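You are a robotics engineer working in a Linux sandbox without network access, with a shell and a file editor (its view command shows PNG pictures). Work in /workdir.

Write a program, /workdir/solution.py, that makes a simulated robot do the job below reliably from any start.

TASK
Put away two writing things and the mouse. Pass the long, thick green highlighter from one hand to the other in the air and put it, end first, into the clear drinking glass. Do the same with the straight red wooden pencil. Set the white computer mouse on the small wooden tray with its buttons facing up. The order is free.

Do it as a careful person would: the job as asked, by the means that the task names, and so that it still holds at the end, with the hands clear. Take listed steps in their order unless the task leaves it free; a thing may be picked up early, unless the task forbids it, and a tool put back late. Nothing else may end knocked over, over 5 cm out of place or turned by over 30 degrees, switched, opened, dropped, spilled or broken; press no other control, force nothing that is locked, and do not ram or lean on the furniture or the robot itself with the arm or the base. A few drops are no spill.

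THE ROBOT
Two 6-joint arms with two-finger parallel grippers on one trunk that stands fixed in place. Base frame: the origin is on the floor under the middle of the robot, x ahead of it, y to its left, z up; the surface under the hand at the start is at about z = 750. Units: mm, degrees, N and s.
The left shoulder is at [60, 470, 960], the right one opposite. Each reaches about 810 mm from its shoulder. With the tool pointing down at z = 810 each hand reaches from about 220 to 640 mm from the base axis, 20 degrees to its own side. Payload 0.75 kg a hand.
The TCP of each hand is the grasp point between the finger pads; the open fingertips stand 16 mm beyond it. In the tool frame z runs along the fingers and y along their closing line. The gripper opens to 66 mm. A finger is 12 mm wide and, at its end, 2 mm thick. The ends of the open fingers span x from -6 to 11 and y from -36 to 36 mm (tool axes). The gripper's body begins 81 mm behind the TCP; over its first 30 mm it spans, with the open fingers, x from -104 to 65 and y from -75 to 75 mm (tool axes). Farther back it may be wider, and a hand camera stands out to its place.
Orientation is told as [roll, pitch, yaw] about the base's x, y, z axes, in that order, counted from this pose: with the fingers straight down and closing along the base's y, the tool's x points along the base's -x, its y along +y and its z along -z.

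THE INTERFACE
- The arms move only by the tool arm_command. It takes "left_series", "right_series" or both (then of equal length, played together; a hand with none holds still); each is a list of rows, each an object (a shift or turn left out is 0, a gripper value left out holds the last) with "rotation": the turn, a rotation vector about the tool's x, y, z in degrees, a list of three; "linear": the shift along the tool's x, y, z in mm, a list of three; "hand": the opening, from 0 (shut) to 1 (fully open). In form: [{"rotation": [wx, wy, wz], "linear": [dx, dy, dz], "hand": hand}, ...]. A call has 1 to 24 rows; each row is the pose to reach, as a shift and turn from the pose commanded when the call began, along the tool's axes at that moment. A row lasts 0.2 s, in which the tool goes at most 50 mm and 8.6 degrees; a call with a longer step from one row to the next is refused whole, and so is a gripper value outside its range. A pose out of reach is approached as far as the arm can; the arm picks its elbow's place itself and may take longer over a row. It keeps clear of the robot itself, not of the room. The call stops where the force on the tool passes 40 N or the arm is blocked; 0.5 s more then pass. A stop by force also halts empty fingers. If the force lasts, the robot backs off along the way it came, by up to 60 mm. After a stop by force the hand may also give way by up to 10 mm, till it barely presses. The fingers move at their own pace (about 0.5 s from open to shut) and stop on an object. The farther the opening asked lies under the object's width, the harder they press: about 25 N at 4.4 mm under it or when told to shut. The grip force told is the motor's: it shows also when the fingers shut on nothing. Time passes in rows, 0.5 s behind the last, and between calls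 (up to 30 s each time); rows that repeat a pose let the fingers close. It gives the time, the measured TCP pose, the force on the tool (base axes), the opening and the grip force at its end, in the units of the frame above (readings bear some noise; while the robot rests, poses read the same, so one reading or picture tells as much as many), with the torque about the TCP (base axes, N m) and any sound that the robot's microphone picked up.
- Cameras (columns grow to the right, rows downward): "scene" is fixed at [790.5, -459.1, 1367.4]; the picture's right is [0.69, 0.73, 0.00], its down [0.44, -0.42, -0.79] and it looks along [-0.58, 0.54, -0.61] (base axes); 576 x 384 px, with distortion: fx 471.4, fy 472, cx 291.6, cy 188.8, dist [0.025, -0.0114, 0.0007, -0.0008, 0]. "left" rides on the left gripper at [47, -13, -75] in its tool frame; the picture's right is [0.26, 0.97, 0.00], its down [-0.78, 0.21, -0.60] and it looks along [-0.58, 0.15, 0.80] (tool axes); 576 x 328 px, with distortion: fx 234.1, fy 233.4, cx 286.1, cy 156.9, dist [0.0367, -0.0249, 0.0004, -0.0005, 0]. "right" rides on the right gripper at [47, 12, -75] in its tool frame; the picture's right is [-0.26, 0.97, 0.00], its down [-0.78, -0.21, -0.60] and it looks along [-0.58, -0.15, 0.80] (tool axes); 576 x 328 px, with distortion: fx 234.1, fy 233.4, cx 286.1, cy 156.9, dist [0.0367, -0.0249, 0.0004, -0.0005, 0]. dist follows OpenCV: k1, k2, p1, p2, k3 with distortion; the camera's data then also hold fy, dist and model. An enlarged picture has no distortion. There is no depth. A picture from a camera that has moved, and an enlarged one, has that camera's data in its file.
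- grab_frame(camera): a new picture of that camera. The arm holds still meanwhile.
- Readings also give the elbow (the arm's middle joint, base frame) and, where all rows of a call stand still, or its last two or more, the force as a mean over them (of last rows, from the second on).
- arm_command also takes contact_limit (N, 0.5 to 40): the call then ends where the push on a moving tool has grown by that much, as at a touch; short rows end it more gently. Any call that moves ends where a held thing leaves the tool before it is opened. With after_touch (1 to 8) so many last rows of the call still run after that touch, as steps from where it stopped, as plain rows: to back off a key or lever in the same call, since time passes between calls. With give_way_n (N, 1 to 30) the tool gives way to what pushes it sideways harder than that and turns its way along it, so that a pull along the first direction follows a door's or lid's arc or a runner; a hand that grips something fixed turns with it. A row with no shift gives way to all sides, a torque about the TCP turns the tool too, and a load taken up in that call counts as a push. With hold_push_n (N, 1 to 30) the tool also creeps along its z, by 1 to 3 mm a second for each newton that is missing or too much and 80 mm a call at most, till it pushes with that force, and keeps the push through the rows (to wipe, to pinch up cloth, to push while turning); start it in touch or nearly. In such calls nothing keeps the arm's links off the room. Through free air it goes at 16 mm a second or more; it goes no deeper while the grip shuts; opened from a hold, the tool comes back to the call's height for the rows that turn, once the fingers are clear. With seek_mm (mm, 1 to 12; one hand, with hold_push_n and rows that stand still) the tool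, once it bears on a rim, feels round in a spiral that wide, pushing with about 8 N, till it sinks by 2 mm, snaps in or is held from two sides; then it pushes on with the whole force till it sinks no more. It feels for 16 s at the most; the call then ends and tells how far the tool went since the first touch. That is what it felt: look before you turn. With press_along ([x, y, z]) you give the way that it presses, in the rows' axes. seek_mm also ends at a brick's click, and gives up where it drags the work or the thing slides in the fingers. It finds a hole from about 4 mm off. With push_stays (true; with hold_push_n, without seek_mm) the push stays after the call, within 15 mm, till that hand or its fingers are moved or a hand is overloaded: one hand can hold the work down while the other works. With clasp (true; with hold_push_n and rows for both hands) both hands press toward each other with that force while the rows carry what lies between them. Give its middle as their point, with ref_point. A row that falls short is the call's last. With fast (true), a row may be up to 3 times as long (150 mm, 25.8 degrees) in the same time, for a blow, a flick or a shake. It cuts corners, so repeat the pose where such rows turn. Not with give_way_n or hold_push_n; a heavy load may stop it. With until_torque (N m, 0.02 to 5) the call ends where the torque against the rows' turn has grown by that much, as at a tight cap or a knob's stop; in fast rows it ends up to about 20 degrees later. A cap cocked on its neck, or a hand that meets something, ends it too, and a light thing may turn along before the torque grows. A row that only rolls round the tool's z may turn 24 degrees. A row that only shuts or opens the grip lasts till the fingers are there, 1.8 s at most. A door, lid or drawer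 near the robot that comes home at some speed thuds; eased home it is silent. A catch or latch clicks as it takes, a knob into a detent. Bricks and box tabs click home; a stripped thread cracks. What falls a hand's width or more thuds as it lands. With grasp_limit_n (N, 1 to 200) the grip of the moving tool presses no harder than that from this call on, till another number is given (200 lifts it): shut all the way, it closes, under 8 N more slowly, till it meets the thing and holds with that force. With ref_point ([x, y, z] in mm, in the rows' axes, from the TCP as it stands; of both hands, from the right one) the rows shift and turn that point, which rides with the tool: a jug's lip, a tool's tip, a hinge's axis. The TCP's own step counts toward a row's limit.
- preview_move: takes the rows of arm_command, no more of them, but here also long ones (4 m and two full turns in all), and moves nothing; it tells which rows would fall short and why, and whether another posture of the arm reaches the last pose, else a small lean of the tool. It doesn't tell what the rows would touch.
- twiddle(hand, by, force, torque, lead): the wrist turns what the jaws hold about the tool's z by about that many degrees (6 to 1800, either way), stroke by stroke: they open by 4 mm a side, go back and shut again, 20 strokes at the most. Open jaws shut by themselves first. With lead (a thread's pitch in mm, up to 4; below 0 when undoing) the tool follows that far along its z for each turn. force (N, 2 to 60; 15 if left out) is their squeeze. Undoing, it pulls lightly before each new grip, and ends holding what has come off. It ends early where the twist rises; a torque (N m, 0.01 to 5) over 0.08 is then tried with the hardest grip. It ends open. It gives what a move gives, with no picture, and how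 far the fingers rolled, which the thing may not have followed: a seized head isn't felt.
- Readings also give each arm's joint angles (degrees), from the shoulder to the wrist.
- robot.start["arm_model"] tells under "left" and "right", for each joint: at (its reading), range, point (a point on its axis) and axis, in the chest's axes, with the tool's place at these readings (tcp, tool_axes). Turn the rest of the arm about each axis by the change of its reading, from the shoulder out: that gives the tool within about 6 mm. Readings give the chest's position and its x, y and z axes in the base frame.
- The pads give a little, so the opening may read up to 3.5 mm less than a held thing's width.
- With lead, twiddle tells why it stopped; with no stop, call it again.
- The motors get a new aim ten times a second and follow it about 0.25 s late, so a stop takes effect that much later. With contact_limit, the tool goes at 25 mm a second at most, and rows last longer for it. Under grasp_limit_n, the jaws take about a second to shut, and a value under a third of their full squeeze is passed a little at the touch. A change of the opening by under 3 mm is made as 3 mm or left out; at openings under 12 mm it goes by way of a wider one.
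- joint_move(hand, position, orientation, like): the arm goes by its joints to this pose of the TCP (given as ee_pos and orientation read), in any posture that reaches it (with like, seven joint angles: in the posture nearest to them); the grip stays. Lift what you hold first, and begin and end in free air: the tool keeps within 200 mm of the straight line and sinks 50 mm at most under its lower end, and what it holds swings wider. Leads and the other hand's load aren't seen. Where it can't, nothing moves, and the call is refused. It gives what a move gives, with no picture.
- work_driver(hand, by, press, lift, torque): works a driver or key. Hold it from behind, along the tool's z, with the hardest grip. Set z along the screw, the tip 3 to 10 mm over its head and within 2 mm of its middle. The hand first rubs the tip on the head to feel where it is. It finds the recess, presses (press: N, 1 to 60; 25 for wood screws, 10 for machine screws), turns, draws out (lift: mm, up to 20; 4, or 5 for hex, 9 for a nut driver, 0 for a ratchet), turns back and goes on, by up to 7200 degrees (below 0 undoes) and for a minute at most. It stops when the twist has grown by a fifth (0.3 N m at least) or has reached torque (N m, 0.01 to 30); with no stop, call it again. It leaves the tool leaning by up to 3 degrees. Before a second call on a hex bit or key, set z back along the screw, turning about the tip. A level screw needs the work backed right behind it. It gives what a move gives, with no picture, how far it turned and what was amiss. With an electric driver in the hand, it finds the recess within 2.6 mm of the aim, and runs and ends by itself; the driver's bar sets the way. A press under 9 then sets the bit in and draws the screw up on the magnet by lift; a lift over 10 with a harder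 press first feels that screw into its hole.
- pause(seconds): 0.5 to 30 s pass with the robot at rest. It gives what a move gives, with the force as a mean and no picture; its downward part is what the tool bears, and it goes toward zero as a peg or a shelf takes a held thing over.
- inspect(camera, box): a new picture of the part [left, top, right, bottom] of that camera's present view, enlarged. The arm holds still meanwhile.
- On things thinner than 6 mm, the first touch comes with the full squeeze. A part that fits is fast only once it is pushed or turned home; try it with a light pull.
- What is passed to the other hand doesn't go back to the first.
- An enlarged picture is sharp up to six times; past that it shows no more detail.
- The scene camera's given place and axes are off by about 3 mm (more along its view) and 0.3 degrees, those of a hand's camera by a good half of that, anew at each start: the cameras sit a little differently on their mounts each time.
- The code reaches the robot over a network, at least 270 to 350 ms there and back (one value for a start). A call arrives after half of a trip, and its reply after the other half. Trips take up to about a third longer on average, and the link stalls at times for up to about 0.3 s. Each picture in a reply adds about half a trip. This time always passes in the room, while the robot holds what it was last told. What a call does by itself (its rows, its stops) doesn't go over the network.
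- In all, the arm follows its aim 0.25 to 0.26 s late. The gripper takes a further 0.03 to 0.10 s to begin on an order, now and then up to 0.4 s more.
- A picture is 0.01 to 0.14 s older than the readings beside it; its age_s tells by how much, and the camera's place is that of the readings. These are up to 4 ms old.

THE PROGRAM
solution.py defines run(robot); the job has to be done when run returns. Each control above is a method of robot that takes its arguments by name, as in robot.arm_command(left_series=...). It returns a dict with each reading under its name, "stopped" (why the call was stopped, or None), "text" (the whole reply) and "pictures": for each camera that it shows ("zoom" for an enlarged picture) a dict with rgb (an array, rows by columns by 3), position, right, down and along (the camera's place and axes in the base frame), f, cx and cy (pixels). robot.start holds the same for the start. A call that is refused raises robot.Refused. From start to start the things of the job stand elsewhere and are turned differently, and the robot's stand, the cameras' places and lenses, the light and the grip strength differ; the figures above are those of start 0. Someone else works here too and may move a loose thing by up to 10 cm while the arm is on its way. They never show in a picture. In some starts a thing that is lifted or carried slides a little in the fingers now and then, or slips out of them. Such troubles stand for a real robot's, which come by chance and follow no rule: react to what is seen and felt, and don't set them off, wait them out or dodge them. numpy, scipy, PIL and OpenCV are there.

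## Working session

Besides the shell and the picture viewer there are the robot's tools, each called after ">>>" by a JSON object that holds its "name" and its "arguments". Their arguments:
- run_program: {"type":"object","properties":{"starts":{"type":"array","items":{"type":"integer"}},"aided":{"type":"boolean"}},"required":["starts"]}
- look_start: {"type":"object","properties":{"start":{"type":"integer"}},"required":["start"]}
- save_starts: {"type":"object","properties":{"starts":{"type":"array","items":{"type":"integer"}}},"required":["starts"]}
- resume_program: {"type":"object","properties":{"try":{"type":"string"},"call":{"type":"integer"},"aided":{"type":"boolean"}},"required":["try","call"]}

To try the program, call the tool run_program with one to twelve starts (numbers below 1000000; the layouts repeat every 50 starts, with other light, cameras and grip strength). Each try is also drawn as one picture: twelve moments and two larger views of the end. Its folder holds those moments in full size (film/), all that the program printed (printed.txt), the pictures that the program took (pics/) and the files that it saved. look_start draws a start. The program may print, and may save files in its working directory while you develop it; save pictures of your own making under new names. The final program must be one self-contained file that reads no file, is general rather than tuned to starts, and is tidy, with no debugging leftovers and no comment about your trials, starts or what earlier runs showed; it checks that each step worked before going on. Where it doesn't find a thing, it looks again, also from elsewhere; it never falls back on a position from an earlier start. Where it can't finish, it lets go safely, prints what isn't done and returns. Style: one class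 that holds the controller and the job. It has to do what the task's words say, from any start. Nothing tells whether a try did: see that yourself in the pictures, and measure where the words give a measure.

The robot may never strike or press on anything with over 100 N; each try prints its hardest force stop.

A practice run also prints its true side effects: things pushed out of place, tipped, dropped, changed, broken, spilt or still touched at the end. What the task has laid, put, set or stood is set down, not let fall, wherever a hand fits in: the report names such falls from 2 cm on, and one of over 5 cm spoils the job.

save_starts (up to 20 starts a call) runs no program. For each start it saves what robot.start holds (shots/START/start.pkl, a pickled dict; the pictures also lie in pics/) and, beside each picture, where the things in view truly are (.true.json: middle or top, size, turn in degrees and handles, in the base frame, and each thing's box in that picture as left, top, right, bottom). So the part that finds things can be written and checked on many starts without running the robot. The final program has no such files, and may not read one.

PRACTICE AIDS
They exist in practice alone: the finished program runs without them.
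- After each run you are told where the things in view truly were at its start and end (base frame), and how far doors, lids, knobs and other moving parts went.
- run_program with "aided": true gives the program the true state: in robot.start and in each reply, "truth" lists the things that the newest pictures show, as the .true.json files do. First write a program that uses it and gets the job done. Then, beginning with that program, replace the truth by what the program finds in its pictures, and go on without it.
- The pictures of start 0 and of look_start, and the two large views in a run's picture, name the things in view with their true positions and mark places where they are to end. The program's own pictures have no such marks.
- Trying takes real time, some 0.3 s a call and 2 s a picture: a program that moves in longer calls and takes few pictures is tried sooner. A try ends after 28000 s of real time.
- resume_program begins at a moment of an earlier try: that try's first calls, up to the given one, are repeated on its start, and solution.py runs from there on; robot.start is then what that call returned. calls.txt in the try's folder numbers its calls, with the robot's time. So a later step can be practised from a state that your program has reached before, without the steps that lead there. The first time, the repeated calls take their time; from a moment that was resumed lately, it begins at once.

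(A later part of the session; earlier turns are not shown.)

>>> {"name": "run_program", "arguments": {"starts": [351,353,354,357,360,361,365,366,370,374,378,379]}}

```text
start 351: the program ran to its end; ended at 1791 s after 998 calls; force stops 0; side effects: mouse on the floor; mouse was dropped, not set down; picture: runs/032_start351/film.png
truly, at the start (base frame, mm): highlighter middle [346.0, 266.0, 758.0], turned 4.0 degrees; drinking glass middle [393.0, -76.0, 796.0], turned 66.0 degrees; pencil middle [377.0, 142.0, 754.0], turned -174.0 degrees; computer mouse middle [386.0, 39.0, 761.0], turned -112.0 degrees; wooden tray middle [368.0, -214.0, 756.0], turned 155.0 degrees; main mouse button middle [421.0, 39.0, 761.0], slid to -0.0 (shut 0.0, open 1.0); menu mouse button middle [411.0, 14.0, 761.0], slid to -0.0 (shut 0.0, open 1.0); cassette middle [565.0, 200.0, 756.0], turned -87.0 degrees; patch lead plug middle [531.0, 307.0, 755.0], turned -11.0 degrees; recorder stop key middle [605.0, 326.0, 806.0], slid to -0.0 (shut 0.0, open 3.0); recorder forward key middle [605.0, 353.0, 806.0], slid to -0.0 (shut 0.0, open 3.0); recorder rewind key middle [605.0, 380.0, 806.0], slid to -0.0 (shut 0.0, open 3.0); recorder play key middle [605.0, 407.0, 806.0], slid to -0.0 (shut 0.0, open 3.0); sponge middle [590.0, -200.0, 766.0]
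truly, at the end (base frame, mm): highlighter middle [388.0, -69.0, 816.0], turned 150.0 degrees; drinking glass middle [393.0, -76.0, 796.0], turned 66.0 degrees; pencil middle [411.0, -92.0, 831.0], turned 158.0 degrees; wooden tray middle [368.0, -214.0, 756.0], turned 155.0 degrees; sponge middle [590.0, -200.0, 766.0]; patch lead middle [543.0, 429.0, 753.0]; recorder record key middle [607.0, 432.0, 806.0], slid to -0.0 (shut 0.0, open 3.0); patch lead plug middle [547.0, 548.0, 755.0], turned -171.0 degrees; recorder play key middle [607.0, 405.0, 806.0], slid to -0.0 (shut 0.0, open 3.0); recorder rewind key middle [608.0, 378.0, 806.0], slid to -0.0 (shut 0.0, open 3.0); recorder forward key middle [608.0, 351.0, 806.0], slid to -0.0 (shut 0.0, open 3.0); patch lead plug middle [531.0, 307.0, 755.0], turned -11.0 degrees; recorder stop key middle [609.0, 324.0, 806.0], slid to -0.0 (shut 0.0, open 3.0)
truly, parts that move: main mouse button slides from 0 (shut) to 1 (open) mm: -0 at the start, -0 to -0 on the way, -0 at the end; menu mouse button slides from 0 (shut) to 1 (open) mm: -0 at the start, -0 to -0 on the way, -0 at the end; recorder stop key slides from 0 (shut) to 3 (open) mm: -0 at the start, -0 to -0 on the way, -0 at the end; recorder forward key slides from 0 (shut) to 3 (open) mm: -0 at the start, -0 to -0 on the way, -0 at the end; recorder rewind key slides from 0 (shut) to 3 (open) mm: -0 at the start, -0 to -0 on the way, -0 at the end; recorder play key slides from 0 (shut) to 3 (open) mm: -0 at the start, -0 to -0 on the way, -0 at the end; recorder record key slides from 0 (shut) to 3 (open) mm: -0 at the start, -0 to -0 on the way, -0 at the end; scroll wheel turns from 0 (shut) to 360 (open) degrees: -0 at the start, -0 to -0 on the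 way, 0 at the end
the mouse has left the left hand
the mouse has left the right hand
the mouse can't be grasped where it lies
the mouse can't be grasped where it lies
the mouse is not where it was expected
the mouse is not where it was expected
the mouse is not where it was expected
the highlighter has left the left hand
the mouse can't be grasped where it lies
the mouse can't be grasped where it lies
the right hand can't get there in a straight line
the mouse can't be grasped where it lies
the mouse can't be grasped where it lies
the mouse is not where it was expected
the mouse is not where it was expected
the mouse can't be grasped where it lies
Not done: mouse

start 353: the program ran to its end; ended at 1210 s after 572 calls; force stops 0; side effects: none; picture: runs/032_start353/film.png
truly, at the start (base frame, mm): highlighter middle [529.0, 159.0, 758.0], turned -67.0 degrees; drinking glass middle [566.0, -43.0, 796.0], turned -140.0 degrees; pencil middle [437.0, 98.0, 754.0], turned 114.0 degrees; computer mouse middle [369.0, -75.0, 761.0], turned 12.0 degrees; wooden tray middle [424.0, -246.0, 756.0], turned -162.0 degrees; menu mouse button middle [375.0, -40.0, 761.0], slid to -0.0 (shut 0.0, open 1.0); scroll wheel middle [363.0, -48.0, 763.0], turned to -0.0 degrees (shut 0.0, open 360.0); main mouse button middle [349.0, -46.0, 761.0], slid to -0.0 (shut 0.0, open 1.0); patch lead plug middle [581.0, 207.0, 755.0], turned -11.0 degrees; cassette middle [615.0, 100.0, 756.0], turned -87.0 degrees; recorder stop key middle [655.0, 226.0, 806.0], slid to -0.0 (shut 0.0, open 3.0); recorder forward key middle [655.0, 253.0, 806.0], slid to -0.0 (shut 0.0, open 3.0); recorder rewind key middle [655.0, 280.0, 806.0], slid to -0.0 (shut 0.0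, open 3.0); recorder play key middle [655.0, 307.0, 806.0], slid to -0.0 (shut 0.0, open 3.0); patch lead middle [593.0, 329.0, 753.0]; recorder record key middle [655.0, 334.0, 806.0], slid to -0.0 (shut 0.0, open 3.0)
truly, at the end (base frame, mm): highlighter middle [568.0, -58.0, 819.0], turned -93.0 degrees; drinking glass middle [566.0, -43.0, 796.0], turned -140.0 degrees; pencil middle [555.0, -64.0, 831.0], turned 81.0 degrees; computer mouse middle [426.0, -248.0, 768.0], turned -72.0 degrees; wooden tray middle [426.0, -247.0, 756.0], turned -162.0 degrees; menu mouse button middle [461.0, -250.0, 770.0], slid to -0.0 (shut 0.0, open 1.0); scroll wheel middle [453.0, -239.0, 771.0], turned to -0.0 degrees (shut 0.0, open 360.0); main mouse button middle [453.0, -225.0, 768.0], slid to -0.0 (shut 0.0, open 1.0); patch lead plug middle [597.0, 448.0, 755.0], turned -171.0 degrees
truly, parts that move: menu mouse button slides from 0 (shut) to 1 (open) mm: -0 at the start, -0 to -0 on the way, -0 at the end; scroll wheel turns from 0 (shut) to 360 (open) degrees: -0 at the start, -0 to -0 on the way, -0 at the end; main mouse button slides from 0 (shut) to 1 (open) mm: -0 at the start, -0 to -0 on the way, -0 at the end; recorder stop key slides from 0 (shut) to 3 (open) mm: -0 at the start, -0 to -0 on the way, -0 at the end; recorder forward key slides from 0 (shut) to 3 (open) mm: -0 at the start, -0 to -0 on the way, -0 at the end; recorder rewind key slides from 0 (shut) to 3 (open) mm: -0 at the start, -0 to -0 on the way, -0 at the end; recorder play key slides from 0 (shut) to 3 (open) mm: -0 at the start, -0 to -0 on the way, -0 at the end; recorder record key slides from 0 (shut) to 3 (open) mm: -0 at the start, -0 to -0 on the way, -0 at the end
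the pencil is not seen at the glass
the pencil is nowhere to be seen
the pencil is nowhere to be seen
the pencil is nowhere to be seen
the pencil is nowhere to be seen
the pencil is nowhere to be seen
the pencil is nowhere to be seen
the pencil is nowhere to be seen
Not done: pencil

start 354: the program ran to its end; ended at 472 s after 226 calls; force stops 0; side effects: none; picture: runs/032_start354/film.png
truly, at the start (base frame, mm): highlighter middle [468.0, 123.0, 758.0], turned 59.0 degrees; drinking glass middle [512.0, -99.0, 796.0], turned 110.0 degrees; pencil middle [408.0, 163.0, 754.0], turned -90.0 degrees; computer mouse middle [299.0, 16.0, 761.0], turned 68.0 degrees; wooden tray middle [329.0, -159.0, 756.0], turned -42.0 degrees; main mouse button middle [264.0, 16.0, 761.0], slid to -0.0 (shut 0.0, open 1.0); menu mouse button middle [274.0, 40.0, 761.0], slid to -0.0 (shut 0.0, open 1.0); sponge middle [590.0, -250.0, 766.0]; patch lead plug middle [531.0, 257.0, 755.0], turned -11.0 degrees; cassette middle [565.0, 150.0, 756.0], turned -87.0 degrees; recorder stop key middle [605.0, 276.0, 806.0], slid to -0.0 (shut 0.0, open 3.0); recorder forward key middle [605.0, 303.0, 806.0], slid to -0.0 (shut 0.0, open 3.0); recorder rewind key middle [605.0, 330.0, 806.0], slid to -0.0 (shut 0.0, open 3.0); recorder play key middle [605.0, 357.0, 806.0], slid to -0.0 (shut 0.0, open 3.0); patch lead middle [543.0, 379.0, 753.0]
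truly, at the end (base frame, mm): highlighter middle [498.0, -92.0, 820.0], turned 150.0 degrees; drinking glass middle [512.0, -99.0, 796.0], turned 110.0 degrees; pencil middle [530.0, -117.0, 833.0], turned -66.0 degrees; computer mouse middle [329.0, -159.0, 768.0], turned 48.0 degrees; wooden tray middle [328.0, -159.0, 756.0], turned -42.0 degrees; patch lead plug middle [547.0, 498.0, 755.0], turned -171.0 degrees; patch lead middle [543.0, 379.0, 753.0]; recorder record key middle [605.0, 384.0, 806.0], slid to -0.0 (shut 0.0, open 3.0); recorder play key middle [605.0, 357.0, 806.0], slid to -0.0 (shut 0.0, open 3.0); recorder rewind key middle [605.0, 330.0, 806.0], slid to -0.0 (shut 0.0, open 3.0); usb stick middle [571.0, 583.0, 754.0], turned -70.0 degrees; recorder forward key middle [605.0, 303.0, 806.0], slid to -0.0 (shut 0.0, open 3.0); main mouse button middle [296.0, -147.0, 770.0], slid to -0.0 (shut 0.0, open 1.0)
truly, parts that move: main mouse button slides from 0 (shut) to 1 (open) mm: -0 at the start, -0 to -0 on the way, -0 at the end; menu mouse button slides from 0 (shut) to 1 (open) mm: -0 at the start, -0 to -0 on the way, -0 at the end; recorder stop key slides from 0 (shut) to 3 (open) mm: -0 at the start, -0 to -0 on the way, -0 at the end; recorder forward key slides from 0 (shut) to 3 (open) mm: -0 at the start, -0 to -0 on the way, -0 at the end; recorder rewind key slides from 0 (shut) to 3 (open) mm: -0 at the start, -0 to -0 on the way, -0 at the end; recorder play key slides from 0 (shut) to 3 (open) mm: -0 at the start, -0 to -0 on the way, -0 at the end; recorder record key slides from 0 (shut) to 3 (open) mm: -0 at the start, -0 to -0 on the way, -0 at the end; scroll wheel turns from 0 (shut) to 360 (open) degrees: -0 at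 the start, -0 to -0 on the way, -0 at the end
All three things are put away.

start 357: the program ran to its end; ended at 457 s after 227 calls; force stops 0; side effects: none; picture: runs/032_start357/film.png
truly, at the start (base frame, mm): highlighter middle [491.0, 195.0, 758.0], turned 151.0 degrees; drinking glass middle [552.0, 0.0, 796.0], turned -20.0 degrees; pencil middle [391.0, 166.0, 754.0], turned 91.0 degrees; computer mouse middle [418.0, -76.0, 761.0], turned 91.0 degrees; wooden tray middle [411.0, -230.0, 756.0], turned -52.0 degrees; scroll wheel middle [390.0, -77.0, 763.0], turned to -0.0 degrees (shut 0.0, open 360.0); main mouse button middle [386.0, -90.0, 761.0], slid to -0.0 (shut 0.0, open 1.0); menu mouse button middle [385.0, -64.0, 761.0], slid to -0.0 (shut 0.0, open 1.0); cassette middle [615.0, 150.0, 756.0], turned -87.0 degrees; patch lead plug middle [581.0, 257.0, 755.0], turned -11.0 degrees; recorder stop key middle [655.0, 276.0, 806.0], slid to -0.0 (shut 0.0, open 3.0); recorder forward key middle [655.0, 303.0, 806.0], slid to -0.0 (shut 0.0, open 3.0)
truly, at the end (base frame, mm): highlighter middle [537.0, -2.0, 819.0], turned 6.0 degrees; drinking glass middle [552.0, 0.0, 796.0], turned -20.0 degrees; pencil middle [531.0, -14.0, 832.0], turned 8.0 degrees; computer mouse middle [410.0, -231.0, 768.0], turned 38.0 degrees; wooden tray middle [409.0, -230.0, 756.0], turned -52.0 degrees; main mouse button middle [379.0, -213.0, 769.0], slid to -0.0 (shut 0.0, open 1.0); menu mouse button middle [400.0, -196.0, 769.0], slid to -0.0 (shut 0.0, open 1.0); patch lead plug middle [597.0, 498.0, 755.0], turned -171.0 degrees; patch lead middle [593.0, 379.0, 753.0]
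truly, parts that move: scroll wheel turns from 0 (shut) to 360 (open) degrees: -0 at the start, -0 to -0 on the way, 0 at the end; main mouse button slides from 0 (shut) to 1 (open) mm: -0 at the start, -0 to -0 on the way, -0 at the end; menu mouse button slides from 0 (shut) to 1 (open) mm: -0 at the start, -0 to -0 on the way, -0 at the end; recorder stop key slides from 0 (shut) to 3 (open) mm: -0 at the start, -0 to -0 on the way, -0 at the end; recorder forward key slides from 0 (shut) to 3 (open) mm: -0 at the start, -0 to -0 on the way, -0 at the end; recorder rewind key slides from 0 (shut) to 3 (open) mm: -0 at the start, -0 to -0 on the way, -0 at the end; recorder play key slides from 0 (shut) to 3 (open) mm: -0 at the start, -0 to -0 on the way, -0 at the end; recorder record key slides from 0 (shut) to 3 (open) mm: -0 at the start, -0 to -0 on the way, -0 at the end
All three things are put away.

start 360: the program ran to its end; ended at 459 s after 231 calls; force stops 0; side effects: none; picture: runs/032_start360/film.png
truly, at the start (base frame, mm): highlighter middle [520.0, 218.0, 758.0], turned 113.0 degrees; drinking glass middle [569.0, -147.0, 796.0], turned 179.0 degrees; pencil middle [355.0, 112.0, 754.0], turned -149.0 degrees; computer mouse middle [441.0, -30.0, 761.0], turned -72.0 degrees; wooden tray middle [456.0, -230.0, 756.0], turned -79.0 degrees; main mouse button middle [468.0, -7.0, 761.0], slid to -0.0 (shut 0.0, open 1.0); menu mouse button middle [476.0, -33.0, 761.0], slid to -0.0 (shut 0.0, open 1.0); patch lead plug middle [581.0, 207.0, 755.0], turned -11.0 degrees; cassette middle [615.0, 100.0, 756.0], turned -87.0 degrees; recorder stop key middle [655.0, 226.0, 806.0], slid to -0.0 (shut 0.0, open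 3.0); recorder forward key middle [655.0, 253.0, 806.0], slid to -0.0 (shut 0.0, open 3.0); recorder rewind key middle [655.0, 280.0, 806.0], slid to -0.0 (shut 0.0, open 3.0); patch lead middle [593.0, 329.0, 753.0]; recorder play key middle [655.0, 307.0, 806.0], slid to -0.0 (shut 0.0, open 3.0)
truly, at the end (base frame, mm): highlighter middle [555.0, -140.0, 819.0], turned -23.0 degrees; drinking glass middle [569.0, -147.0, 796.0], turned 179.0 degrees; pencil middle [587.0, -165.0, 833.0], turned -22.0 degrees; computer mouse middle [457.0, -230.0, 768.0], turned 9.0 degrees; wooden tray middle [456.0, -230.0, 756.0], turned -80.0 degrees; main mouse button middle [438.0, -199.0, 769.0], slid to -0.0 (shut 0.0, open 1.0); scroll wheel middle [452.0, -202.0, 771.0], turned to -0.0 degrees (shut 0.0, open 360.0); menu mouse button middle [464.0, -195.0, 770.0], slid to -0.0 (shut 0.0, open 1.0); patch lead plug middle [597.0, 448.0, 755.0], turned -171.0 degrees
truly, parts that move: main mouse button slides from 0 (shut) to 1 (open) mm: -0 at the start, -0 to -0 on the way, -0 at the end; menu mouse button slides from 0 (shut) to 1 (open) mm: -0 at the start, -0 to -0 on the way, -0 at the end; recorder stop key slides from 0 (shut) to 3 (open) mm: -0 at the start, -0 to -0 on the way, -0 at the end; recorder forward key slides from 0 (shut) to 3 (open) mm: -0 at the start, -0 to -0 on the way, -0 at the end; recorder rewind key slides from 0 (shut) to 3 (open) mm: -0 at the start, -0 to -0 on the way, -0 at the end; recorder play key slides from 0 (shut) to 3 (open) mm: -0 at the start, -0 to -0 on the way, -0 at the end; scroll wheel turns from 0 (shut) to 360 (open) degrees: -0 at the start, -0 to -0 on the way, -0 at the end; recorder record key slides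 from 0 (shut) to 3 (open) mm: -0 at the start, -0 to -0 on the way, -0 at the end
All three things are put away.

start 361: the program ran to its end; ended at 479 s after 229 calls; force stops 0; side effects: none; picture: runs/032_start361/film.png
truly, at the start (base frame, mm): highlighter middle [443.0, 318.0, 758.0], turned -131.0 degrees; drinking glass middle [486.0, -229.0, 796.0], turned -177.0 degrees; pencil middle [291.0, 179.0, 754.0], turned 101.0 degrees; computer mouse middle [371.0, 1.0, 761.0], turned -20.0 degrees; wooden tray middle [324.0, -243.0, 756.0], turned -37.0 degrees; main mouse button middle [370.0, 36.0, 761.0], slid to -0.0 (shut 0.0, open 1.0); scroll wheel middle [381.0, 27.0, 763.0], turned to -0.0 degrees (shut 0.0, open 360.0); menu mouse button middle [395.0, 27.0, 761.0], slid to -0.0 (shut 0.0, open 1.0); sponge middle [590.0, -250.0, 766.0]; cassette middle [565.0, 150.0, 756.0], turned -87.0 degrees; patch lead plug middle [531.0, 257.0, 755.0], turned -11.0 degrees; recorder stop key middle [605.0, 276.0, 806.0], slid to -0.0 (shut 0.0, open 3.0); recorder forward key middle [605.0, 303.0, 806.0], slid to -0.0 (shut 0.0, open 3.0); recorder rewind key middle [605.0, 330.0, 806.0], slid to -0.0 (shut 0.0, open 3.0); recorder play key middle [605.0, 357.0, 806.0], slid to -0.0 (shut 0.0, open 3.0); patch lead middle [543.0, 379.0, 753.0]
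truly, at the end (base frame, mm): highlighter middle [490.0, -221.0, 816.0], turned 85.0 degrees; drinking glass middle [486.0, -229.0, 796.0], turned -177.0 degrees; pencil middle [490.0, -254.0, 832.0], turned 125.0 degrees; computer mouse middle [324.0, -243.0, 768.0], turned -127.0 degrees; wooden tray middle [324.0, -243.0, 756.0], turned -37.0 degrees; menu mouse button middle [343.0, -273.0, 770.0], slid to -0.0 (shut 0.0, open 1.0); scroll wheel middle [347.0, -259.0, 771.0], turned to -0.0 degrees (shut 0.0, open 360.0); main mouse button middle [359.0, -252.0, 769.0], slid to -0.0 (shut 0.0, open 1.0); patch lead middle [543.0, 379.0, 753.0]
truly, parts that move: main mouse button slides from 0 (shut) to 1 (open) mm: -0 at the start, -0 to -0 on the way, -0 at the end; scroll wheel turns from 0 (shut) to 360 (open) degrees: -0 at the start, -0 to -0 on the way, -0 at the end; menu mouse button slides from 0 (shut) to 1 (open) mm: -0 at the start, -0 to -0 on the way, -0 at the end; recorder stop key slides from 0 (shut) to 3 (open) mm: -0 at the start, -0 to -0 on the way, -0 at the end; recorder forward key slides from 0 (shut) to 3 (open) mm: -0 at the start, -0 to -0 on the way, -0 at the end; recorder rewind key slides from 0 (shut) to 3 (open) mm: -0 at the start, -0 to -0 on the way, -0 at the end; recorder play key slides from 0 (shut) to 3 (open) mm: -0 at the start, -0 to -0 on the way, -0 at the end; recorder record key slides from 0 (shut) to 3 (open) mm: -0 at the start, -0 to -0 on the way, -0 at the end
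the highlighter is not where it was expected
All three things are put away.

start 365: the program ran to its end; ended at 459 s after 227 calls; force stops 0; side effects: none; picture: runs/032_start365/film.png
truly, at the start (base frame, mm): highlighter middle [453.0, 250.0, 758.0], turned -4.0 degrees; drinking glass middle [493.0, -58.0, 796.0], turned -58.0 degrees; pencil middle [320.0, 114.0, 754.0], turned -115.0 degrees; computer mouse middle [310.0, -48.0, 761.0], turned 115.0 degrees; wooden tray middle [400.0, -291.0, 756.0], turned -74.0 degrees; main mouse button middle [286.0, -74.0, 761.0], slid to -0.0 (shut 0.0, open 1.0); scroll wheel middle [285.0, -60.0, 763.0], turned to -0.0 degrees (shut 0.0, open 360.0); menu mouse button middle [275.0, -50.0, 761.0], slid to -0.0 (shut 0.0, open 1.0); sponge middle [590.0, -300.0, 766.0]; patch lead plug middle [531.0, 207.0, 755.0], turned -11.0 degrees; cassette middle [565.0, 100.0, 756.0], turned -87.0 degrees
truly, at the end (base frame, mm): highlighter middle [484.0, -47.0, 819.0], turned 149.0 degrees; drinking glass middle [493.0, -58.0, 796.0], turned -58.0 degrees; pencil middle [514.0, -70.0, 832.0], turned -13.0 degrees; computer mouse middle [400.0, -291.0, 768.0], turned 16.0 degrees; wooden tray middle [400.0, -291.0, 756.0], turned -74.0 degrees; main mouse button middle [378.0, -263.0, 770.0], slid to -0.0 (shut 0.0, open 1.0); scroll wheel middle [393.0, -264.0, 771.0], turned to -0.0 degrees (shut 0.0, open 360.0); menu mouse button middle [404.0, -256.0, 768.0], slid to -0.0 (shut 0.0, open 1.0); patch lead middle [543.0, 329.0, 753.0]; recorder play key middle [605.0, 307.0, 806.0], slid to -0.0 (shut 0.0, open 3.0)
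truly, parts that move: main mouse button slides from 0 (shut) to 1 (open) mm: -0 at the start, -0 to -0 on the way, -0 at the end; scroll wheel turns from 0 (shut) to 360 (open) degrees: -0 at the start, -0 to -0 on the way, -0 at the end; menu mouse button slides from 0 (shut) to 1 (open) mm: -0 at the start, -0 to -0 on the way, -0 at the end; recorder record key slides from 0 (shut) to 3 (open) mm: -0 at the start, -0 to -0 on the way, -0 at the end; recorder play key slides from 0 (shut) to 3 (open) mm: -0 at the start, -0 to -0 on the way, -0 at the end; recorder stop key slides from 0 (shut) to 3 (open) mm: -0 at the start, -0 to -0 on the way, -0 at the end; recorder forward key slides from 0 (shut) to 3 (open) mm: -0 at the start, -0 to -0 on the way, -0 at the end; recorder rewind key slides from 0 (shut) to 3 (open) mm: -0 at the start, -0 to -0 on the way, -0 at the end
All three things are put away.

start 366: the program ran to its end; ended at 483 s after 234 calls; force stops 0; side effects: none; picture: runs/032_start366/film.png
truly, at the start (base frame, mm): highlighter middle [457.0, 36.0, 758.0], turned -149.0 degrees; drinking glass middle [460.0, -91.0, 796.0], turned 88.0 degrees; pencil middle [295.0, 133.0, 754.0], turned 91.0 degrees; computer mouse middle [282.0, -77.0, 761.0], turned -162.0 degrees; wooden tray middle [390.0, -228.0, 756.0], turned 80.0 degrees; main mouse button middle [305.0, -104.0, 761.0], slid to -0.0 (shut 0.0, open 1.0); sponge middle [590.0, -300.0, 766.0]; menu mouse button middle [279.0, -112.0, 761.0], slid to -0.0 (shut 0.0, open 1.0); patch lead plug middle [531.0, 207.0, 755.0], turned -11.0 degrees; cassette middle [565.0, 100.0, 756.0], turned -87.0 degrees; recorder stop key middle [605.0, 226.0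, 806.0], slid to -0.0 (shut 0.0, open 3.0); recorder forward key middle [605.0, 253.0, 806.0], slid to -0.0 (shut 0.0, open 3.0); recorder rewind key middle [605.0, 280.0, 806.0], slid to -0.0 (shut 0.0, open 3.0); recorder play key middle [605.0, 307.0, 806.0], slid to -0.0 (shut 0.0, open 3.0); patch lead middle [543.0, 329.0, 753.0]; recorder record key middle [605.0, 334.0, 806.0], slid to -0.0 (shut 0.0, open 3.0)
truly, at the end (base frame, mm): highlighter middle [467.0, -85.0, 816.0], turned 66.0 degrees; drinking glass middle [460.0, -91.0, 796.0], turned 88.0 degrees; pencil middle [455.0, -115.0, 831.0], turned 99.0 degrees; computer mouse middle [390.0, -228.0, 768.0], turned 169.0 degrees; wooden tray middle [389.0, -228.0, 756.0], turned 80.0 degrees; menu mouse button middle [371.0, -258.0, 769.0], slid to -0.0 (shut 0.0, open 1.0); main mouse button middle [397.0, -263.0, 769.0], slid to -0.0 (shut 0.0, open 1.0); patch lead middle [543.0, 329.0, 753.0]; recorder record key middle [605.0, 334.0, 806.0], slid to -0.0 (shut 0.0, open 3.0); recorder play key middle [605.0, 307.0, 806.0], slid to -0.0 (shut 0.0, open 3.0)
truly, parts that move: main mouse button slides from 0 (shut) to 1 (open) mm: -0 at the start, -0 to -0 on the way, -0 at the end; menu mouse button slides from 0 (shut) to 1 (open) mm: -0 at the start, -0 to -0 on the way, -0 at the end; recorder stop key slides from 0 (shut) to 3 (open) mm: -0 at the start, -0 to -0 on the way, -0 at the end; recorder forward key slides from 0 (shut) to 3 (open) mm: -0 at the start, -0 to -0 on the way, -0 at the end; recorder rewind key slides from 0 (shut) to 3 (open) mm: -0 at the start, -0 to -0 on the way, -0 at the end; recorder play key slides from 0 (shut) to 3 (open) mm: -0 at the start, -0 to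 -0 on the way, -0 at the end; recorder record key slides from 0 (shut) to 3 (open) mm: -0 at the start, -0 to -0 on the way, -0 at the end; scroll wheel turns from 0 (shut) to 360 (open) degrees: -0 at the start, -0 to -0 on the way, -0 at the end
All three things are put away.

start 370: the program ran to its end; ended at 456 s after 229 calls; force stops 0; side effects: none; picture: runs/032_start370/film.png
truly, at the start (base frame, mm): highlighter middle [447.0, 237.0, 758.0], turned -27.0 degrees; drinking glass middle [471.0, -56.0, 796.0], turned 110.0 degrees; pencil middle [277.0, 283.0, 754.0], turned 104.0 degrees; computer mouse middle [361.0, -5.0, 761.0], turned 0.0 degrees; wooden tray middle [394.0, -281.0, 756.0], turned -160.0 degrees; patch lead plug middle [531.0, 257.0, 755.0], turned -11.0 degrees; recorder stop key middle [605.0, 276.0, 806.0], slid to -0.0 (shut 0.0, open 3.0); recorder forward key middle [605.0, 303.0, 806.0], slid to -0.0 (shut 0.0, open 3.0); scroll wheel middle [361.0, 23.0, 763.0], turned to -0.0 degrees (shut 0.0, open 360.0); recorder rewind key middle [605.0, 330.0, 806.0], slid to -0.0 (shut 0.0, open 3.0); main mouse button middle [347.0, 28.0, 761.0], slid to -0.0 (shut 0.0, open 1.0); menu mouse button middle [374.0, 28.0, 761.0], slid to -0.0 (shut 0.0, open 1.0); recorder play key middle [605.0, 357.0, 806.0], slid to -0.0 (shut 0.0, open 3.0); cassette middle [565.0, 150.0, 756.0], turned -87.0 degrees; recorder record key middle [605.0, 384.0, 806.0], slid to -0.0 (shut 0.0, open 3.0); patch lead middle [543.0, 379.0, 753.0]
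truly, at the end (base frame, mm): highlighter middle [460.0, -46.0, 819.0], turned 148.0 degrees; drinking glass middle [471.0, -56.0, 796.0], turned 110.0 degrees; pencil middle [447.0, -52.0, 831.0], turned -31.0 degrees; computer mouse middle [394.0, -281.0, 769.0], turned -70.0 degrees; wooden tray middle [394.0, -281.0, 756.0], turned -160.0 degrees; main mouse button middle [421.0, -257.0, 770.0], slid to -0.0 (shut 0.0, open 1.0); scroll wheel middle [421.0, -271.0, 772.0], turned to -0.0 degrees (shut 0.0, open 360.0); menu mouse button middle [430.0, -282.0, 770.0], slid to -0.0 (shut 0.0, open 1.0); sponge middle [590.0, -250.0, 766.0]; rechargeable battery middle [700.0, -40.0, 757.0], turned -90.0 degrees; rechargeable battery middle [700.0, -10.0, 757.0], turned -90.0 degrees; cassette middle [565.0, 150.0, 756.0], turned -87.0 degrees; rechargeable battery middle [700.0, 20.0, 757.0], turned -90.0 degrees; rechargeable battery middle [700.0, 50.0, 757.0], turned -90.0 degrees; patch lead middle [543.0, 379.0, 753.0]; recorder rewind key middle [605.0, 330.0, 806.0], slid to -0.0 (shut 0.0, open 3.0)
truly, parts that move: recorder stop key slides from 0 (shut) to 3 (open) mm: -0 at the start, -0 to -0 on the way, -0 at the end; recorder forward key slides from 0 (shut) to 3 (open) mm: -0 at the start, -0 to -0 on the way, -0 at the end; scroll wheel turns from 0 (shut) to 360 (open) degrees: -0 at the start, -0 to -0 on the way, -0 at the end; recorder rewind key slides from 0 (shut) to 3 (open) mm: -0 at the start, -0 to -0 on the way, -0 at the end; main mouse button slides from 0 (shut) to 1 (open) mm: -0 at the start, -0 to -0 on the way, -0 at the end; menu mouse button slides from 0 (shut) to 1 (open) mm: -0 at the start, -0 to -0 on the way, -0 at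 the end; recorder play key slides from 0 (shut) to 3 (open) mm: -0 at the start, -0 to -0 on the way, -0 at the end; recorder record key slides from 0 (shut) to 3 (open) mm: -0 at the start, -0 to -0 on the way, -0 at the end
All three things are put away.

start 374: the program ran to its end; ended at 464 s after 225 calls; force stops 0; side effects: none; picture: runs/032_start374/film.png
truly, at the start (base frame, mm): highlighter middle [378.0, 132.0, 758.0], turned -99.0 degrees; drinking glass middle [451.0, -45.0, 796.0], turned 93.0 degrees; pencil middle [249.0, 202.0, 754.0], turned -135.0 degrees; computer mouse middle [266.0, -76.0, 761.0], turned -171.0 degrees; wooden tray middle [263.0, -221.0, 756.0], turned -28.0 degrees; patch lead plug middle [481.0, 207.0, 755.0], turned -11.0 degrees; cassette middle [515.0, 100.0, 756.0], turned -87.0 degrees; main mouse button middle [285.0, -106.0, 761.0], slid to -0.0 (shut 0.0, open 1.0); recorder stop key middle [555.0, 226.0, 806.0], slid to -0.0 (shut 0.0, open 3.0); menu mouse button middle [258.0, -110.0, 761.0], slid to -0.0 (shut 0.0, open 1.0); recorder forward key middle [555.0, 253.0, 806.0], slid to -0.0 (shut 0.0, open 3.0); recorder rewind key middle [555.0, 280.0, 806.0], slid to -0.0 (shut 0.0, open 3.0); recorder play key middle [555.0, 307.0, 806.0], slid to -0.0 (shut 0.0, open 3.0); recorder record key middle [555.0, 334.0, 806.0], slid to -0.0 (shut 0.0, open 3.0); patch lead middle [493.0, 329.0, 753.0]; recorder lid middle [627.0, 280.0, 808.0], turned to -0.0 degrees (shut 0.0, open 95.0)
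truly, at the end (base frame, mm): highlighter middle [458.0, -51.0, 816.0], turned -71.0 degrees; drinking glass middle [451.0, -45.0, 796.0], turned 93.0 degrees; pencil middle [451.0, -70.0, 832.0], turned -72.0 degrees; computer mouse middle [263.0, -221.0, 768.0], turned 62.0 degrees; wooden tray middle [263.0, -221.0, 756.0], turned -28.0 degrees; menu mouse button middle [241.0, -194.0, 769.0], slid to -0.0 (shut 0.0, open 1.0); main mouse button middle [228.0, -218.0, 769.0], slid to -0.0 (shut 0.0, open 1.0); sponge middle [540.0, -300.0, 766.0]; cassette middle [515.0, 100.0, 756.0], turned -87.0 degrees; rechargeable battery middle [650.0, -90.0, 757.0], turned -90.0 degrees; rechargeable battery middle [650.0, -60.0, 757.0], turned -90.0 degrees; rechargeable battery middle [650.0, -30.0, 757.0], turned -90.0 degrees; rechargeable battery middle [650.0, 0.0, 757.0], turned -90.0 degrees; patch lead plug middle [497.0, 448.0, 755.0], turned -171.0 degrees; recorder record key middle [555.0, 334.0, 806.0], slid to -0.0 (shut 0.0, open 3.0); right spring contact middle [735.0, -174.0, 776.0], slid to -0.0 (shut 0.0, open 3.0)
truly, parts that move: main mouse button slides from 0 (shut) to 1 (open) mm: -0 at the start, -0 to -0 on the way, -0 at the end; recorder stop key slides from 0 (shut) to 3 (open) mm: -0 at the start, -0 to -0 on the way, -0 at the end; menu mouse button slides from 0 (shut) to 1 (open) mm: -0 at the start, -0 to -0 on the way, -0 at the end; recorder forward key slides from 0 (shut) to 3 (open) mm: -0 at the start, -0 to -0 on the way, -0 at the end; recorder rewind key slides from 0 (shut) to 3 (open) mm: -0 at the start, -0 to -0 on the way, -0 at the end; recorder play key slides from 0 (shut) to 3 (open) mm: -0 at the start, -0 to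 -0 on the way, -0 at the end; recorder record key slides from 0 (shut) to 3 (open) mm: -0 at the start, -0 to -0 on the way, -0 at the end; recorder lid turns from 0 (shut) to 95 (open) degrees: -0 at the start, -0 to -0 on the way, -0 at the end
All three things are put away.

start 378: the program ran to its end; ended at 517 s after 303 calls; force stops 0; side effects: none; picture: runs/032_start378/film.png
truly, at the start (base frame, mm): highlighter middle [435.0, 89.0, 758.0], turned -124.0 degrees; drinking glass middle [486.0, -246.0, 796.0], turned 92.0 degrees; pencil middle [300.0, 252.0, 754.0], turned -52.0 degrees; computer mouse middle [351.0, -67.0, 761.0], turned -28.0 degrees; wooden tray middle [308.0, -215.0, 756.0], turned 29.0 degrees; main mouse button middle [354.0, -32.0, 761.0], slid to -0.0 (shut 0.0, open 1.0); scroll wheel middle [364.0, -42.0, 763.0], turned to -0.0 degrees (shut 0.0, open 360.0); menu mouse button middle [378.0, -44.0, 761.0], slid to -0.0 (shut 0.0, open 1.0); cassette middle [565.0, 150.0, 756.0], turned -87.0 degrees; patch lead plug middle [531.0, 257.0, 755.0], turned -11.0 degrees; recorder stop key middle [605.0, 276.0, 806.0], slid to -0.0 (shut 0.0, open 3.0); recorder forward key middle [605.0, 303.0, 806.0], slid to -0.0 (shut 0.0, open 3.0); recorder rewind key middle [605.0, 330.0, 806.0], slid to -0.0 (shut 0.0, open 3.0); recorder play key middle [605.0, 357.0, 806.0], slid to -0.0 (shut 0.0, open 3.0); microphone plug middle [676.0, 175.0, 756.0], turned -90.0 degrees; patch lead middle [543.0, 379.0, 753.0]
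truly, at the end (base frame, mm): highlighter middle [487.0, -254.0, 816.0], turned -88.0 degrees; drinking glass middle [486.0, -246.0, 796.0], turned 92.0 degrees; pencil middle [489.0, -219.0, 833.0], turned 112.0 degrees; computer mouse middle [308.0, -215.0, 768.0], turned -60.0 degrees; wooden tray middle [308.0, -215.0, 756.0], turned 29.0 degrees; menu mouse button middle [343.0, -210.0, 769.0], slid to -0.0 (shut 0.0, open 1.0); scroll wheel middle [332.0, -201.0, 771.0], turned to -0.0 degrees (shut 0.0, open 360.0); patch lead plug middle [547.0, 498.0, 755.0], turned -171.0 degrees; main mouse button middle [330.0, -187.0, 769.0], slid to -0.0 (shut 0.0, open 1.0); patch lead middle [543.0, 379.0, 753.0]; recorder record key middle [605.0, 384.0, 806.0], slid to -0.0 (shut 0.0, open 3.0); recorder play key middle [605.0, 357.0, 806.0], slid to -0.0 (shut 0.0, open 3.0); recorder rewind key middle [605.0, 330.0, 806.0], slid to -0.0 (shut 0.0, open 3.0); usb stick middle [571.0, 583.0, 754.0], turned -70.0 degrees; recorder forward key middle [605.0, 303.0, 806.0], slid to -0.0 (shut 0.0, open 3.0)
truly, parts that move: main mouse button slides from 0 (shut) to 1 (open) mm: -0 at the start, -0 to -0 on the way, -0 at the end; scroll wheel turns from 0 (shut) to 360 (open) degrees: -0 at the start, -0 to -0 on the way, -0 at the end; menu mouse button slides from 0 (shut) to 1 (open) mm: -0 at the start, -0 to -0 on the way, -0 at the end; recorder stop key slides from 0 (shut) to 3 (open) mm: -0 at the start, -0 to -0 on the way, -0 at the end; recorder forward key slides from 0 (shut) to 3 (open) mm: -0 at the start, -0 to -0 on the way, -0 at the end; recorder rewind key slides from 0 (shut) to 3 (open) mm: -0 at the start, -0 to -0 on the way, -0 at the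 end; recorder play key slides from 0 (shut) to 3 (open) mm: -0 at the start, -0 to -0 on the way, -0 at the end; recorder record key slides from 0 (shut) to 3 (open) mm: -0 at the start, -0 to -0 on the way, -0 at the end
the highlighter is not where it was expected
All three things are put away.

start 379: the program ran to its end; ended at 445 s after 226 calls; force stops 0; side effects: none; picture: runs/032_start379/film.png
truly, at the start (base frame, mm): highlighter middle [535.0, 99.0, 758.0], turned -15.0 degrees; drinking glass middle [510.0, 6.0, 796.0], turned -63.0 degrees; pencil middle [401.0, 178.0, 754.0], turned -130.0 degrees; computer mouse middle [356.0, 29.0, 761.0], turned 73.0 degrees; wooden tray middle [438.0, -207.0, 756.0], turned -103.0 degrees; main mouse button middle [321.0, 26.0, 761.0], slid to -0.0 (shut 0.0, open 1.0); scroll wheel middle [329.0, 37.0, 763.0], turned to -0.0 degrees (shut 0.0, open 360.0); menu mouse button middle [329.0, 51.0, 761.0], slid to -0.0 (shut 0.0, open 1.0)
truly, at the end (base frame, mm): highlighter middle [496.0, 7.0, 819.0], turned 179.0 degrees; drinking glass middle [510.0, 6.0, 796.0], turned -63.0 degrees; pencil middle [487.0, -5.0, 833.0], turned -178.0 degrees; computer mouse middle [438.0, -207.0, 768.0], turned -12.0 degrees; wooden tray middle [437.0, -207.0, 756.0], turned -103.0 degrees; patch lead middle [593.0, 429.0, 753.0]; patch lead plug middle [597.0, 548.0, 755.0], turned -171.0 degrees
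truly, parts that move: main mouse button slides from 0 (shut) to 1 (open) mm: -0 at the start, -0 to -0 on the way, -0 at the end; scroll wheel turns from 0 (shut) to 360 (open) degrees: -0 at the start, -0 to -0 on the way, -0 at the end; menu mouse button slides from 0 (shut) to 1 (open) mm: -0 at the start, -0 to -0 on the way, -0 at the end; recorder record key slides from 0 (shut) to 3 (open) mm: -0 at the start, -0 to -0 on the way, -0 at the end; recorder stop key slides from 0 (shut) to 3 (open) mm: -0 at the start, -0 to -0 on the way, -0 at the end; recorder forward key slides from 0 (shut) to 3 (open) mm: -0 at the start, -0 to -0 on the way, -0 at the end; recorder rewind key slides from 0 (shut) to 3 (open) mm: -0 at the start, -0 to -0 on the way, -0 at the end; recorder play key slides from 0 (shut) to 3 (open) mm: -0 at the start, -0 to -0 on the way, -0 at the end
All three things are put away.
```

```bash
cd /workdir; awk '/CAL/{f=1} f{print}' runs/032_start351/dbg.txt | cut -c1-220 | head -120
```

```text
[86 138s] CAL [(array([-1.1, -0.6,  0.3,  2.7, -0.1,  2.1]), array([ 0.6, -0.9,  0.8])), (array([-0.5, -0.3,  0.4, -0.2, -1. , -1.9]), array([-0.7, -0.3, -1.7]))] {'tray': array([ 373.3, -218.1]), 'high': array([355. , 2
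[87 138s]   see scene sur 0 tray 0.97[ 0.  0. -0.]
[87 138s] DONE find ['tray'] cpu 0
[88 138s]   see scene sur 0 glas 0.96[ 0.1  0.  -0. ] mous 0.91[-0.  -0.1  0. ] penc 1.00[-0.  -0.2  0. ]
[88 138s] DONE find ['mouse'] cpu 0
[88 138s] DONE plan_grasp ['mouse'] cpu 0
[90 154s] travel right [ 300.  -469.8 1079.9] miss [-0.6 -2.4  1.7] [ 0.3 -0.3 -0.1] q [  0 -22 108   0  95   1] w 65.9 F [1.6, 1.7, -9.6] cpu 0.1
[92 161s] travel left [387.8  36.3 812.3] miss [-0.5 -1.1  0.3] [ 0.1  0.1 -0.1] q [56 43 73 -9 56 34] w 65.9 F [-11.1, 16.9, 1.3] cpu 0.1
[93 161s]   see left sur 10 mous 0.95[ 3.3  1.4 -2.9] penc 0.80[ 4.4  2.8 -2.8]
[94 163s] grip left 66 -> 65.9 0.1
[96 167s] slide left [386.2  36.3 789.3] miss [ 0.1 -0.4 -0.1] [ 0.1  0.  -0.1] q [ 56  44  76 -10  52  36] w 65.9 F [4.2, -6.0, -7.0] cpu 0.0
[97 167s]   see left sur 2 mous 0.93[ 0.7  0.7 -1.1] penc 1.00[ 0.2 -0.3 -0.9]
[99 172s] slide left [386.1  36.9 772.3] miss [ 0.2  0.2 -0.7] [-0.  -0.1 -0.1] q [ 56  46  77 -10  50  36] w 65.9 F [-0.2, 3.1, -7.1] cpu 0.0
[100 172s]   see left sur 0 mous 0.93[ 0.5 -0.2 -0.2] penc 1.00[ 0.1  0.1 -0.1]
[101 175s] slide left [385.6  36.8 764.8] miss [0.5 0.3 1.7] [-0.   0.   0.1] q [ 56  46  77 -10  50  36] w 65.9 F [-1.4, 3.3, 9.8] cpu 0.0
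[103 178s] grip left 0 -> 56.9 33.4
[103 178s]   attach mouse left [ 0.6  0.  17.9] [-0.98, -0.0, 0.17]
[105 181s]   see left sur 0 mous 0.97[-0.5 -0.1  0.5] penc 1.00[ 0.2  0.1 -0. ]
[105 181s]      held mous [ 0.2 -0.1 18.4] ang 170.7 
[105 181s] DONE pick ['mouse', 'left'] cpu 1
[106 186s] STOP stopped in row 11 (left hand): the held thing left the tool; the commanded pose is now the measured one
[106 186s]   !! send ['left'] the mouse has left the left hand
[106 186s]   !! travel ['left'] the mouse has left the left hand
[106 186s]   !! set_aside ['mouse'] the mouse has left the left hand
[106 186s]   !! put_mouse [] the mouse has left the left hand
[107 187s] grip left 12.0 -> 11.9 0.0
[108 190s] slide left [283.8  31.6 859.2] miss [ 0.2 -5.3 13. ] [ 1.6 -0.5  0.2] q [ 68  30  84 -12  61  68] w 11.9 F [-0.1, 1.6, -9.4] cpu 0.0
[111 198s] travel left [ 300.2  470.2 1079.9] miss [0.3 0.  3.2] [ 0.1 -0.3  0.1] q [  1 -23 109  -3  94  -2] w 11.9 F [-9.4, -0.7, -8.9] cpu 0.1
[111 198s] DONE recover ['mouse'] cpu 0
[112 198s]   see scene sur 0 tray 1.00[-0.3  0.2 -0. ]
[112 198s] DONE find ['tray'] cpu 0
[113 198s]   see scene sur 1 glas 1.00[ 0.1 -0.3  0. ]
[115 198s]   adopt mouse scene False  [370. 170. 758.] sup 0.00 
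[116 198s]   adopt mouse scene False  [574. 458. 750.] sup 0.00 
[117 198s]   adopt mouse scene False  [520. 504. 750.] sup 0.00 
[118 198s]   adopt mouse scene False  [422. -90. 750.] sup 0.30 
[119 198s]   adopt mouse scene False  [732. 470. 750.] sup 0.42 
[120 198s]   adopt mouse scene False  [372. 170. 758.] sup 0.00 
[121 198s]   adopt mouse scene False  [386. 100. 758.] sup 0.00 
[122 198s]   adopt mouse scene False  [440. 430. 750.] sup 0.00 
[123 198s]   see scene sur 0 glas 1.00[-0.  -0.2  0. ]
[125 198s]   adopt mouse scene False  [574. 458. 750.] sup 0.00 
[126 198s]   adopt mouse scene False  [420. -86. 750.] sup 0.28 
[127 198s]   adopt mouse scene False  [372. 172. 758.] sup 0.00 
[128 198s]   adopt mouse scene False  [522. 506. 750.] sup 0.00 
[129 198s]   adopt mouse scene False  [372. 170. 758.] sup 0.00 
[130 198s]   adopt mouse scene False  [732. 470. 750.] sup 0.52 
[131 198s]   adopt mouse scene False  [386. 100. 758.] sup 0.00 
[132 198s]   adopt mouse scene False  [440. 430. 750.] sup 0.00 
[134 216s] grip left 66.0 -> 65.9 0.0
[135 220s] travel left [273.7  98.1 996.3] miss [-0.4 -0.8  0.7] [ 0.4 -0.2  0.1] q [61 12 87 -2 79 -4] w 65.9 F [-7.6, 14.7, -6.1] cpu 0.0
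[136 220s]   see left sur 9 glas 0.92[-0.3 -0.5 -1. ] mous 0.91[ 2.2 -3.6 -0.8] penc 0.88[-0.1 -0.4 -0.6] tray 0.92[-0.3 -0.4 -1.2]
[136 220s] DONE find ['mouse'] cpu 4
[136 220s] DONE plan_grasp ['mouse'] cpu 0
[137 226s] travel left [ 300.2  470.2 1079.9] miss [-0.7  0.   2.1] [-0.2 -0.2  0.3] q [  1 -23 109  -3  94  -2] w 65.9 F [-10.3, -0.5, -8.2] cpu 0.0
[140 234s] travel right [288.2  34.9 811. ] miss [ 0.2 -1.  -1. ] [0.1 0.1 0.4] q [66 51 58  0 73 61] w 65.9 F [-9.9, -24.5, 0.9] cpu 0.1
[141 234s]   see right sur 3 mous 0.96[-2.8  1.6 -1. ] tray 1.00[-1.5  0.5 -0.9]
[142 236s] grip right 66 -> 65.9 0.0
[144 241s] slide right [289.5  37.1 788. ] miss [0.1 0.2 0.2] [ 0.  -0.  -0.1] q [66 53 57  0 71 60] w 65.9 F [11.2, 22.1, -7.2] cpu 0.0
[145 241s]   see right sur 1 mous 0.95[-0.1  0.2  0.5] penc 0.72[ 0.4 -0.1  0.7]
[152 253s] slide right [289.8  37.3 771. ] miss [-0.1  0.7  0. ] [-0.2  0.  -0.1] q [66 55 57  0 69 60] w 65.9 F [8.4, 16.0, -1.3] cpu 0.0
[153 253s]   see right sur 0 mous 0.95[0.  0.  0.1] penc 0.69[0.3 0.  0.1]
[154 256s] slide right [290.   37.3 763.5] miss [-0.5 -0.5  2.2] [-0.  -0.5 -0.1] q [66 55 58  0 68 61] w 65.9 F [-9.7, -22.1, 12.0] cpu 0.0
[156 260s] grip right 0 -> 56.9 33.3
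[156 260s]   attach mouse right [-1.7 -0.  16.9] [-1.0, -0.0, 0.01]
[158 262s]   see right sur 0 mous 0.91[-0.2  0.2 -0.9] tray 1.00[-0.2 -0.  -0.1]
[158 262s]      held mous [-1.9  0.2 16.1] ang -179.3 
[158 262s] DONE pick ['mouse', 'right'] cpu 1
[160 270s] STOP stopped in row 3 (right hand): the held thing left the tool; the commanded pose is now the measured one
[160 270s]   !! send ['right'] the mouse has left the right hand
[160 270s]   !! travel ['right'] the mouse has left the right hand
[160 270s]   !! put_mouse [] the mouse has left the right hand
[161 272s] grip right 12.0 -> 11.9 0.2
[162 275s] slide right [305.3 -62.4 964. ] miss [ 2.4  1.1 12.7] [-0.3 -1.4  0. ] q [59 24 73  0 83  5] w 11.9 F [-1.0, -2.9, -9.2] cpu 0.0
[165 282s] travel right [ 300.  -469.8 1079.9] miss [-0.3  1.4  2.8] [-0.3 -0.2 -0.3] q [  0 -22 108   1  95   1] w 11.9 F [-1.6, 2.0, -8.8] cpu 0.1
[165 282s] DONE recover ['mouse'] cpu 0
[166 282s]   see scene sur 0 tray 1.00[-0.1  0.  -0. ]
[166 282s] DONE find ['tray'] cpu 0
[167 282s]   see scene sur 5 glas 1.00[ 0. -0.  0.] mous 0.11 REJ tray 1.00[ 0.1 -0.  -0. ]
[169 282s]   adopt mouse scene False  [572. 456. 750.] sup 0.00 
[170 282s]   adopt mouse scene False  [378. 166. 758.] sup 0.00 
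[171 282s]   adopt mouse scene False  [420. -86. 750.] sup 0.30 
[172 282s]   adopt mouse scene False  [414.   6. 750.] sup 0.41 
[173 282s]   adopt mouse scene False  [394. 170. 758.] sup 0.00 
[174 282s]   adopt mouse scene False  [732. 472. 750.] sup 0.44 
[175 282s]   adopt mouse scene False  [392. 102. 758.] sup 0.00 
[176 282s]   adopt mouse scene False  [586. 558. 750.] sup 0.00 
[177 282s]   see scene sur 4 glas 1.00[ 0. -0.  0.] mous 0.12 REJ tray 1.00[ 0.1 -0.  -0. ]
[179 282s]   adopt mouse scene False  [420. -84. 750.] sup 0.32 
[180 282s]   adopt mouse scene False  [378. 172. 758.] sup 0.00 
[181 282s]   adopt mouse scene False  [574. 460. 750.] sup 0.00 
[182 282s]   adopt mouse scene False  [414.   4. 750.] sup 0.46 
[183 282s]   adopt mouse scene False  [732. 472. 750.] sup 0.54 
[184 282s]   adopt mouse scene False  [378. 170. 758.] sup 0.00 
[185 282s]   adopt mouse scene False  [562. 450. 750.] sup 0.00 
[186 282s]   adopt mouse scene False  [446. 428. 750.] sup 0.00 
[188 300s] grip right 66.0 -> 65.9 0.1
[189 305s] travel right [ 284.1 -123.5  996.7] miss [-0.2  2.2  0.7] [-0.2 -0.4  0.1] q [57 10 90  1 79  0] w 65.9 F [-7.1, -14.4, -3.9] cpu 0.0
[190 305s]   see right sur 6 glas 1.00[-1.  -0.1  0.6] high 1.00[0.6 1.1 0.5] mous 0.06 REJ penc 0.96[-0.8  0.1  0.6] tray 1.00[-1.1 -0.1  0.7]
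[190 305s]   adopt mouse right False  [362. 310. 758.] sup 0.06 
[190 305s]   adopt mouse right False  [600. 118. 750.] sup 0.06 
[190 305s]   adopt mouse right False  [622. 230. 750.] sup 0.06 
[190 305s]   adopt mouse right True  [572. 452. 750.] sup 0.06 (array([573.2, 455.4, 750. ]), [-0.38, -0.93, 0.0])
[191 305s]   see right sur 1 glas 1.00[-0.1 -0.1  0.1] high 1.00[-0.1  0.1  0.2] mous 0.77[-0.9  0.3  0.2] penc 0.95[-0.2 -0.1  0.1] tray 1.00[-0.1  0.   0.1]
[191 305s] DONE find ['mouse'] cpu 6
[191 305s]   !! plan_grasp ['mouse'] the mouse can't be grasped where it lies
[191 305s]   !! put_mouse [] the mouse can't be grasped where it lies
[192 311s] slide right [ 282.4 -123.5 1053.6] miss [-2.2  0.9  3. ] [-0.1 -0.3 -0.4] q [58  8 81  1 89  0] w 65.9 F [-0.9, -1.5, -9.8] cpu 0.0
[193 315s] travel right [ 300.  -469.8 1079.9] miss [ 0.2 -0.5  1.8] [ 0.2 -0.3 -0.2] q [  0 -22 108   0  95   1] w 65.9 F [-9.3, 1.2, -9.5] cpu 0.1
[193 315s] DONE recover ['mouse'] cpu 0
[194 315s]   see scene sur 0 tray 0.98[ 0.3 -0.2 -0. ]
[194 315s] DONE find ['tray'] cpu 0
[195 315s]   see scene sur 0 
[197 315s]   adopt mouse scene False  [422. -84. 750.] sup 0.38 
[198 315s]   adopt mouse scene False  [570. 448. 750.] sup 0.00 
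[199 315s]   adopt mouse scene False  [576. 406. 750.] sup 0.00 
[200 315s]   adopt mouse scene False  [366.  80. 758.] sup 0.00 
[201 315s]   adopt mouse scene False  [732. 470. 750.] sup 0.52 
[202 315s]   adopt mouse scene False  [368.  72. 758.] sup 0.00 
[203 315s]   adopt mouse scene False  [586. 558. 750.] sup 0.62 
```

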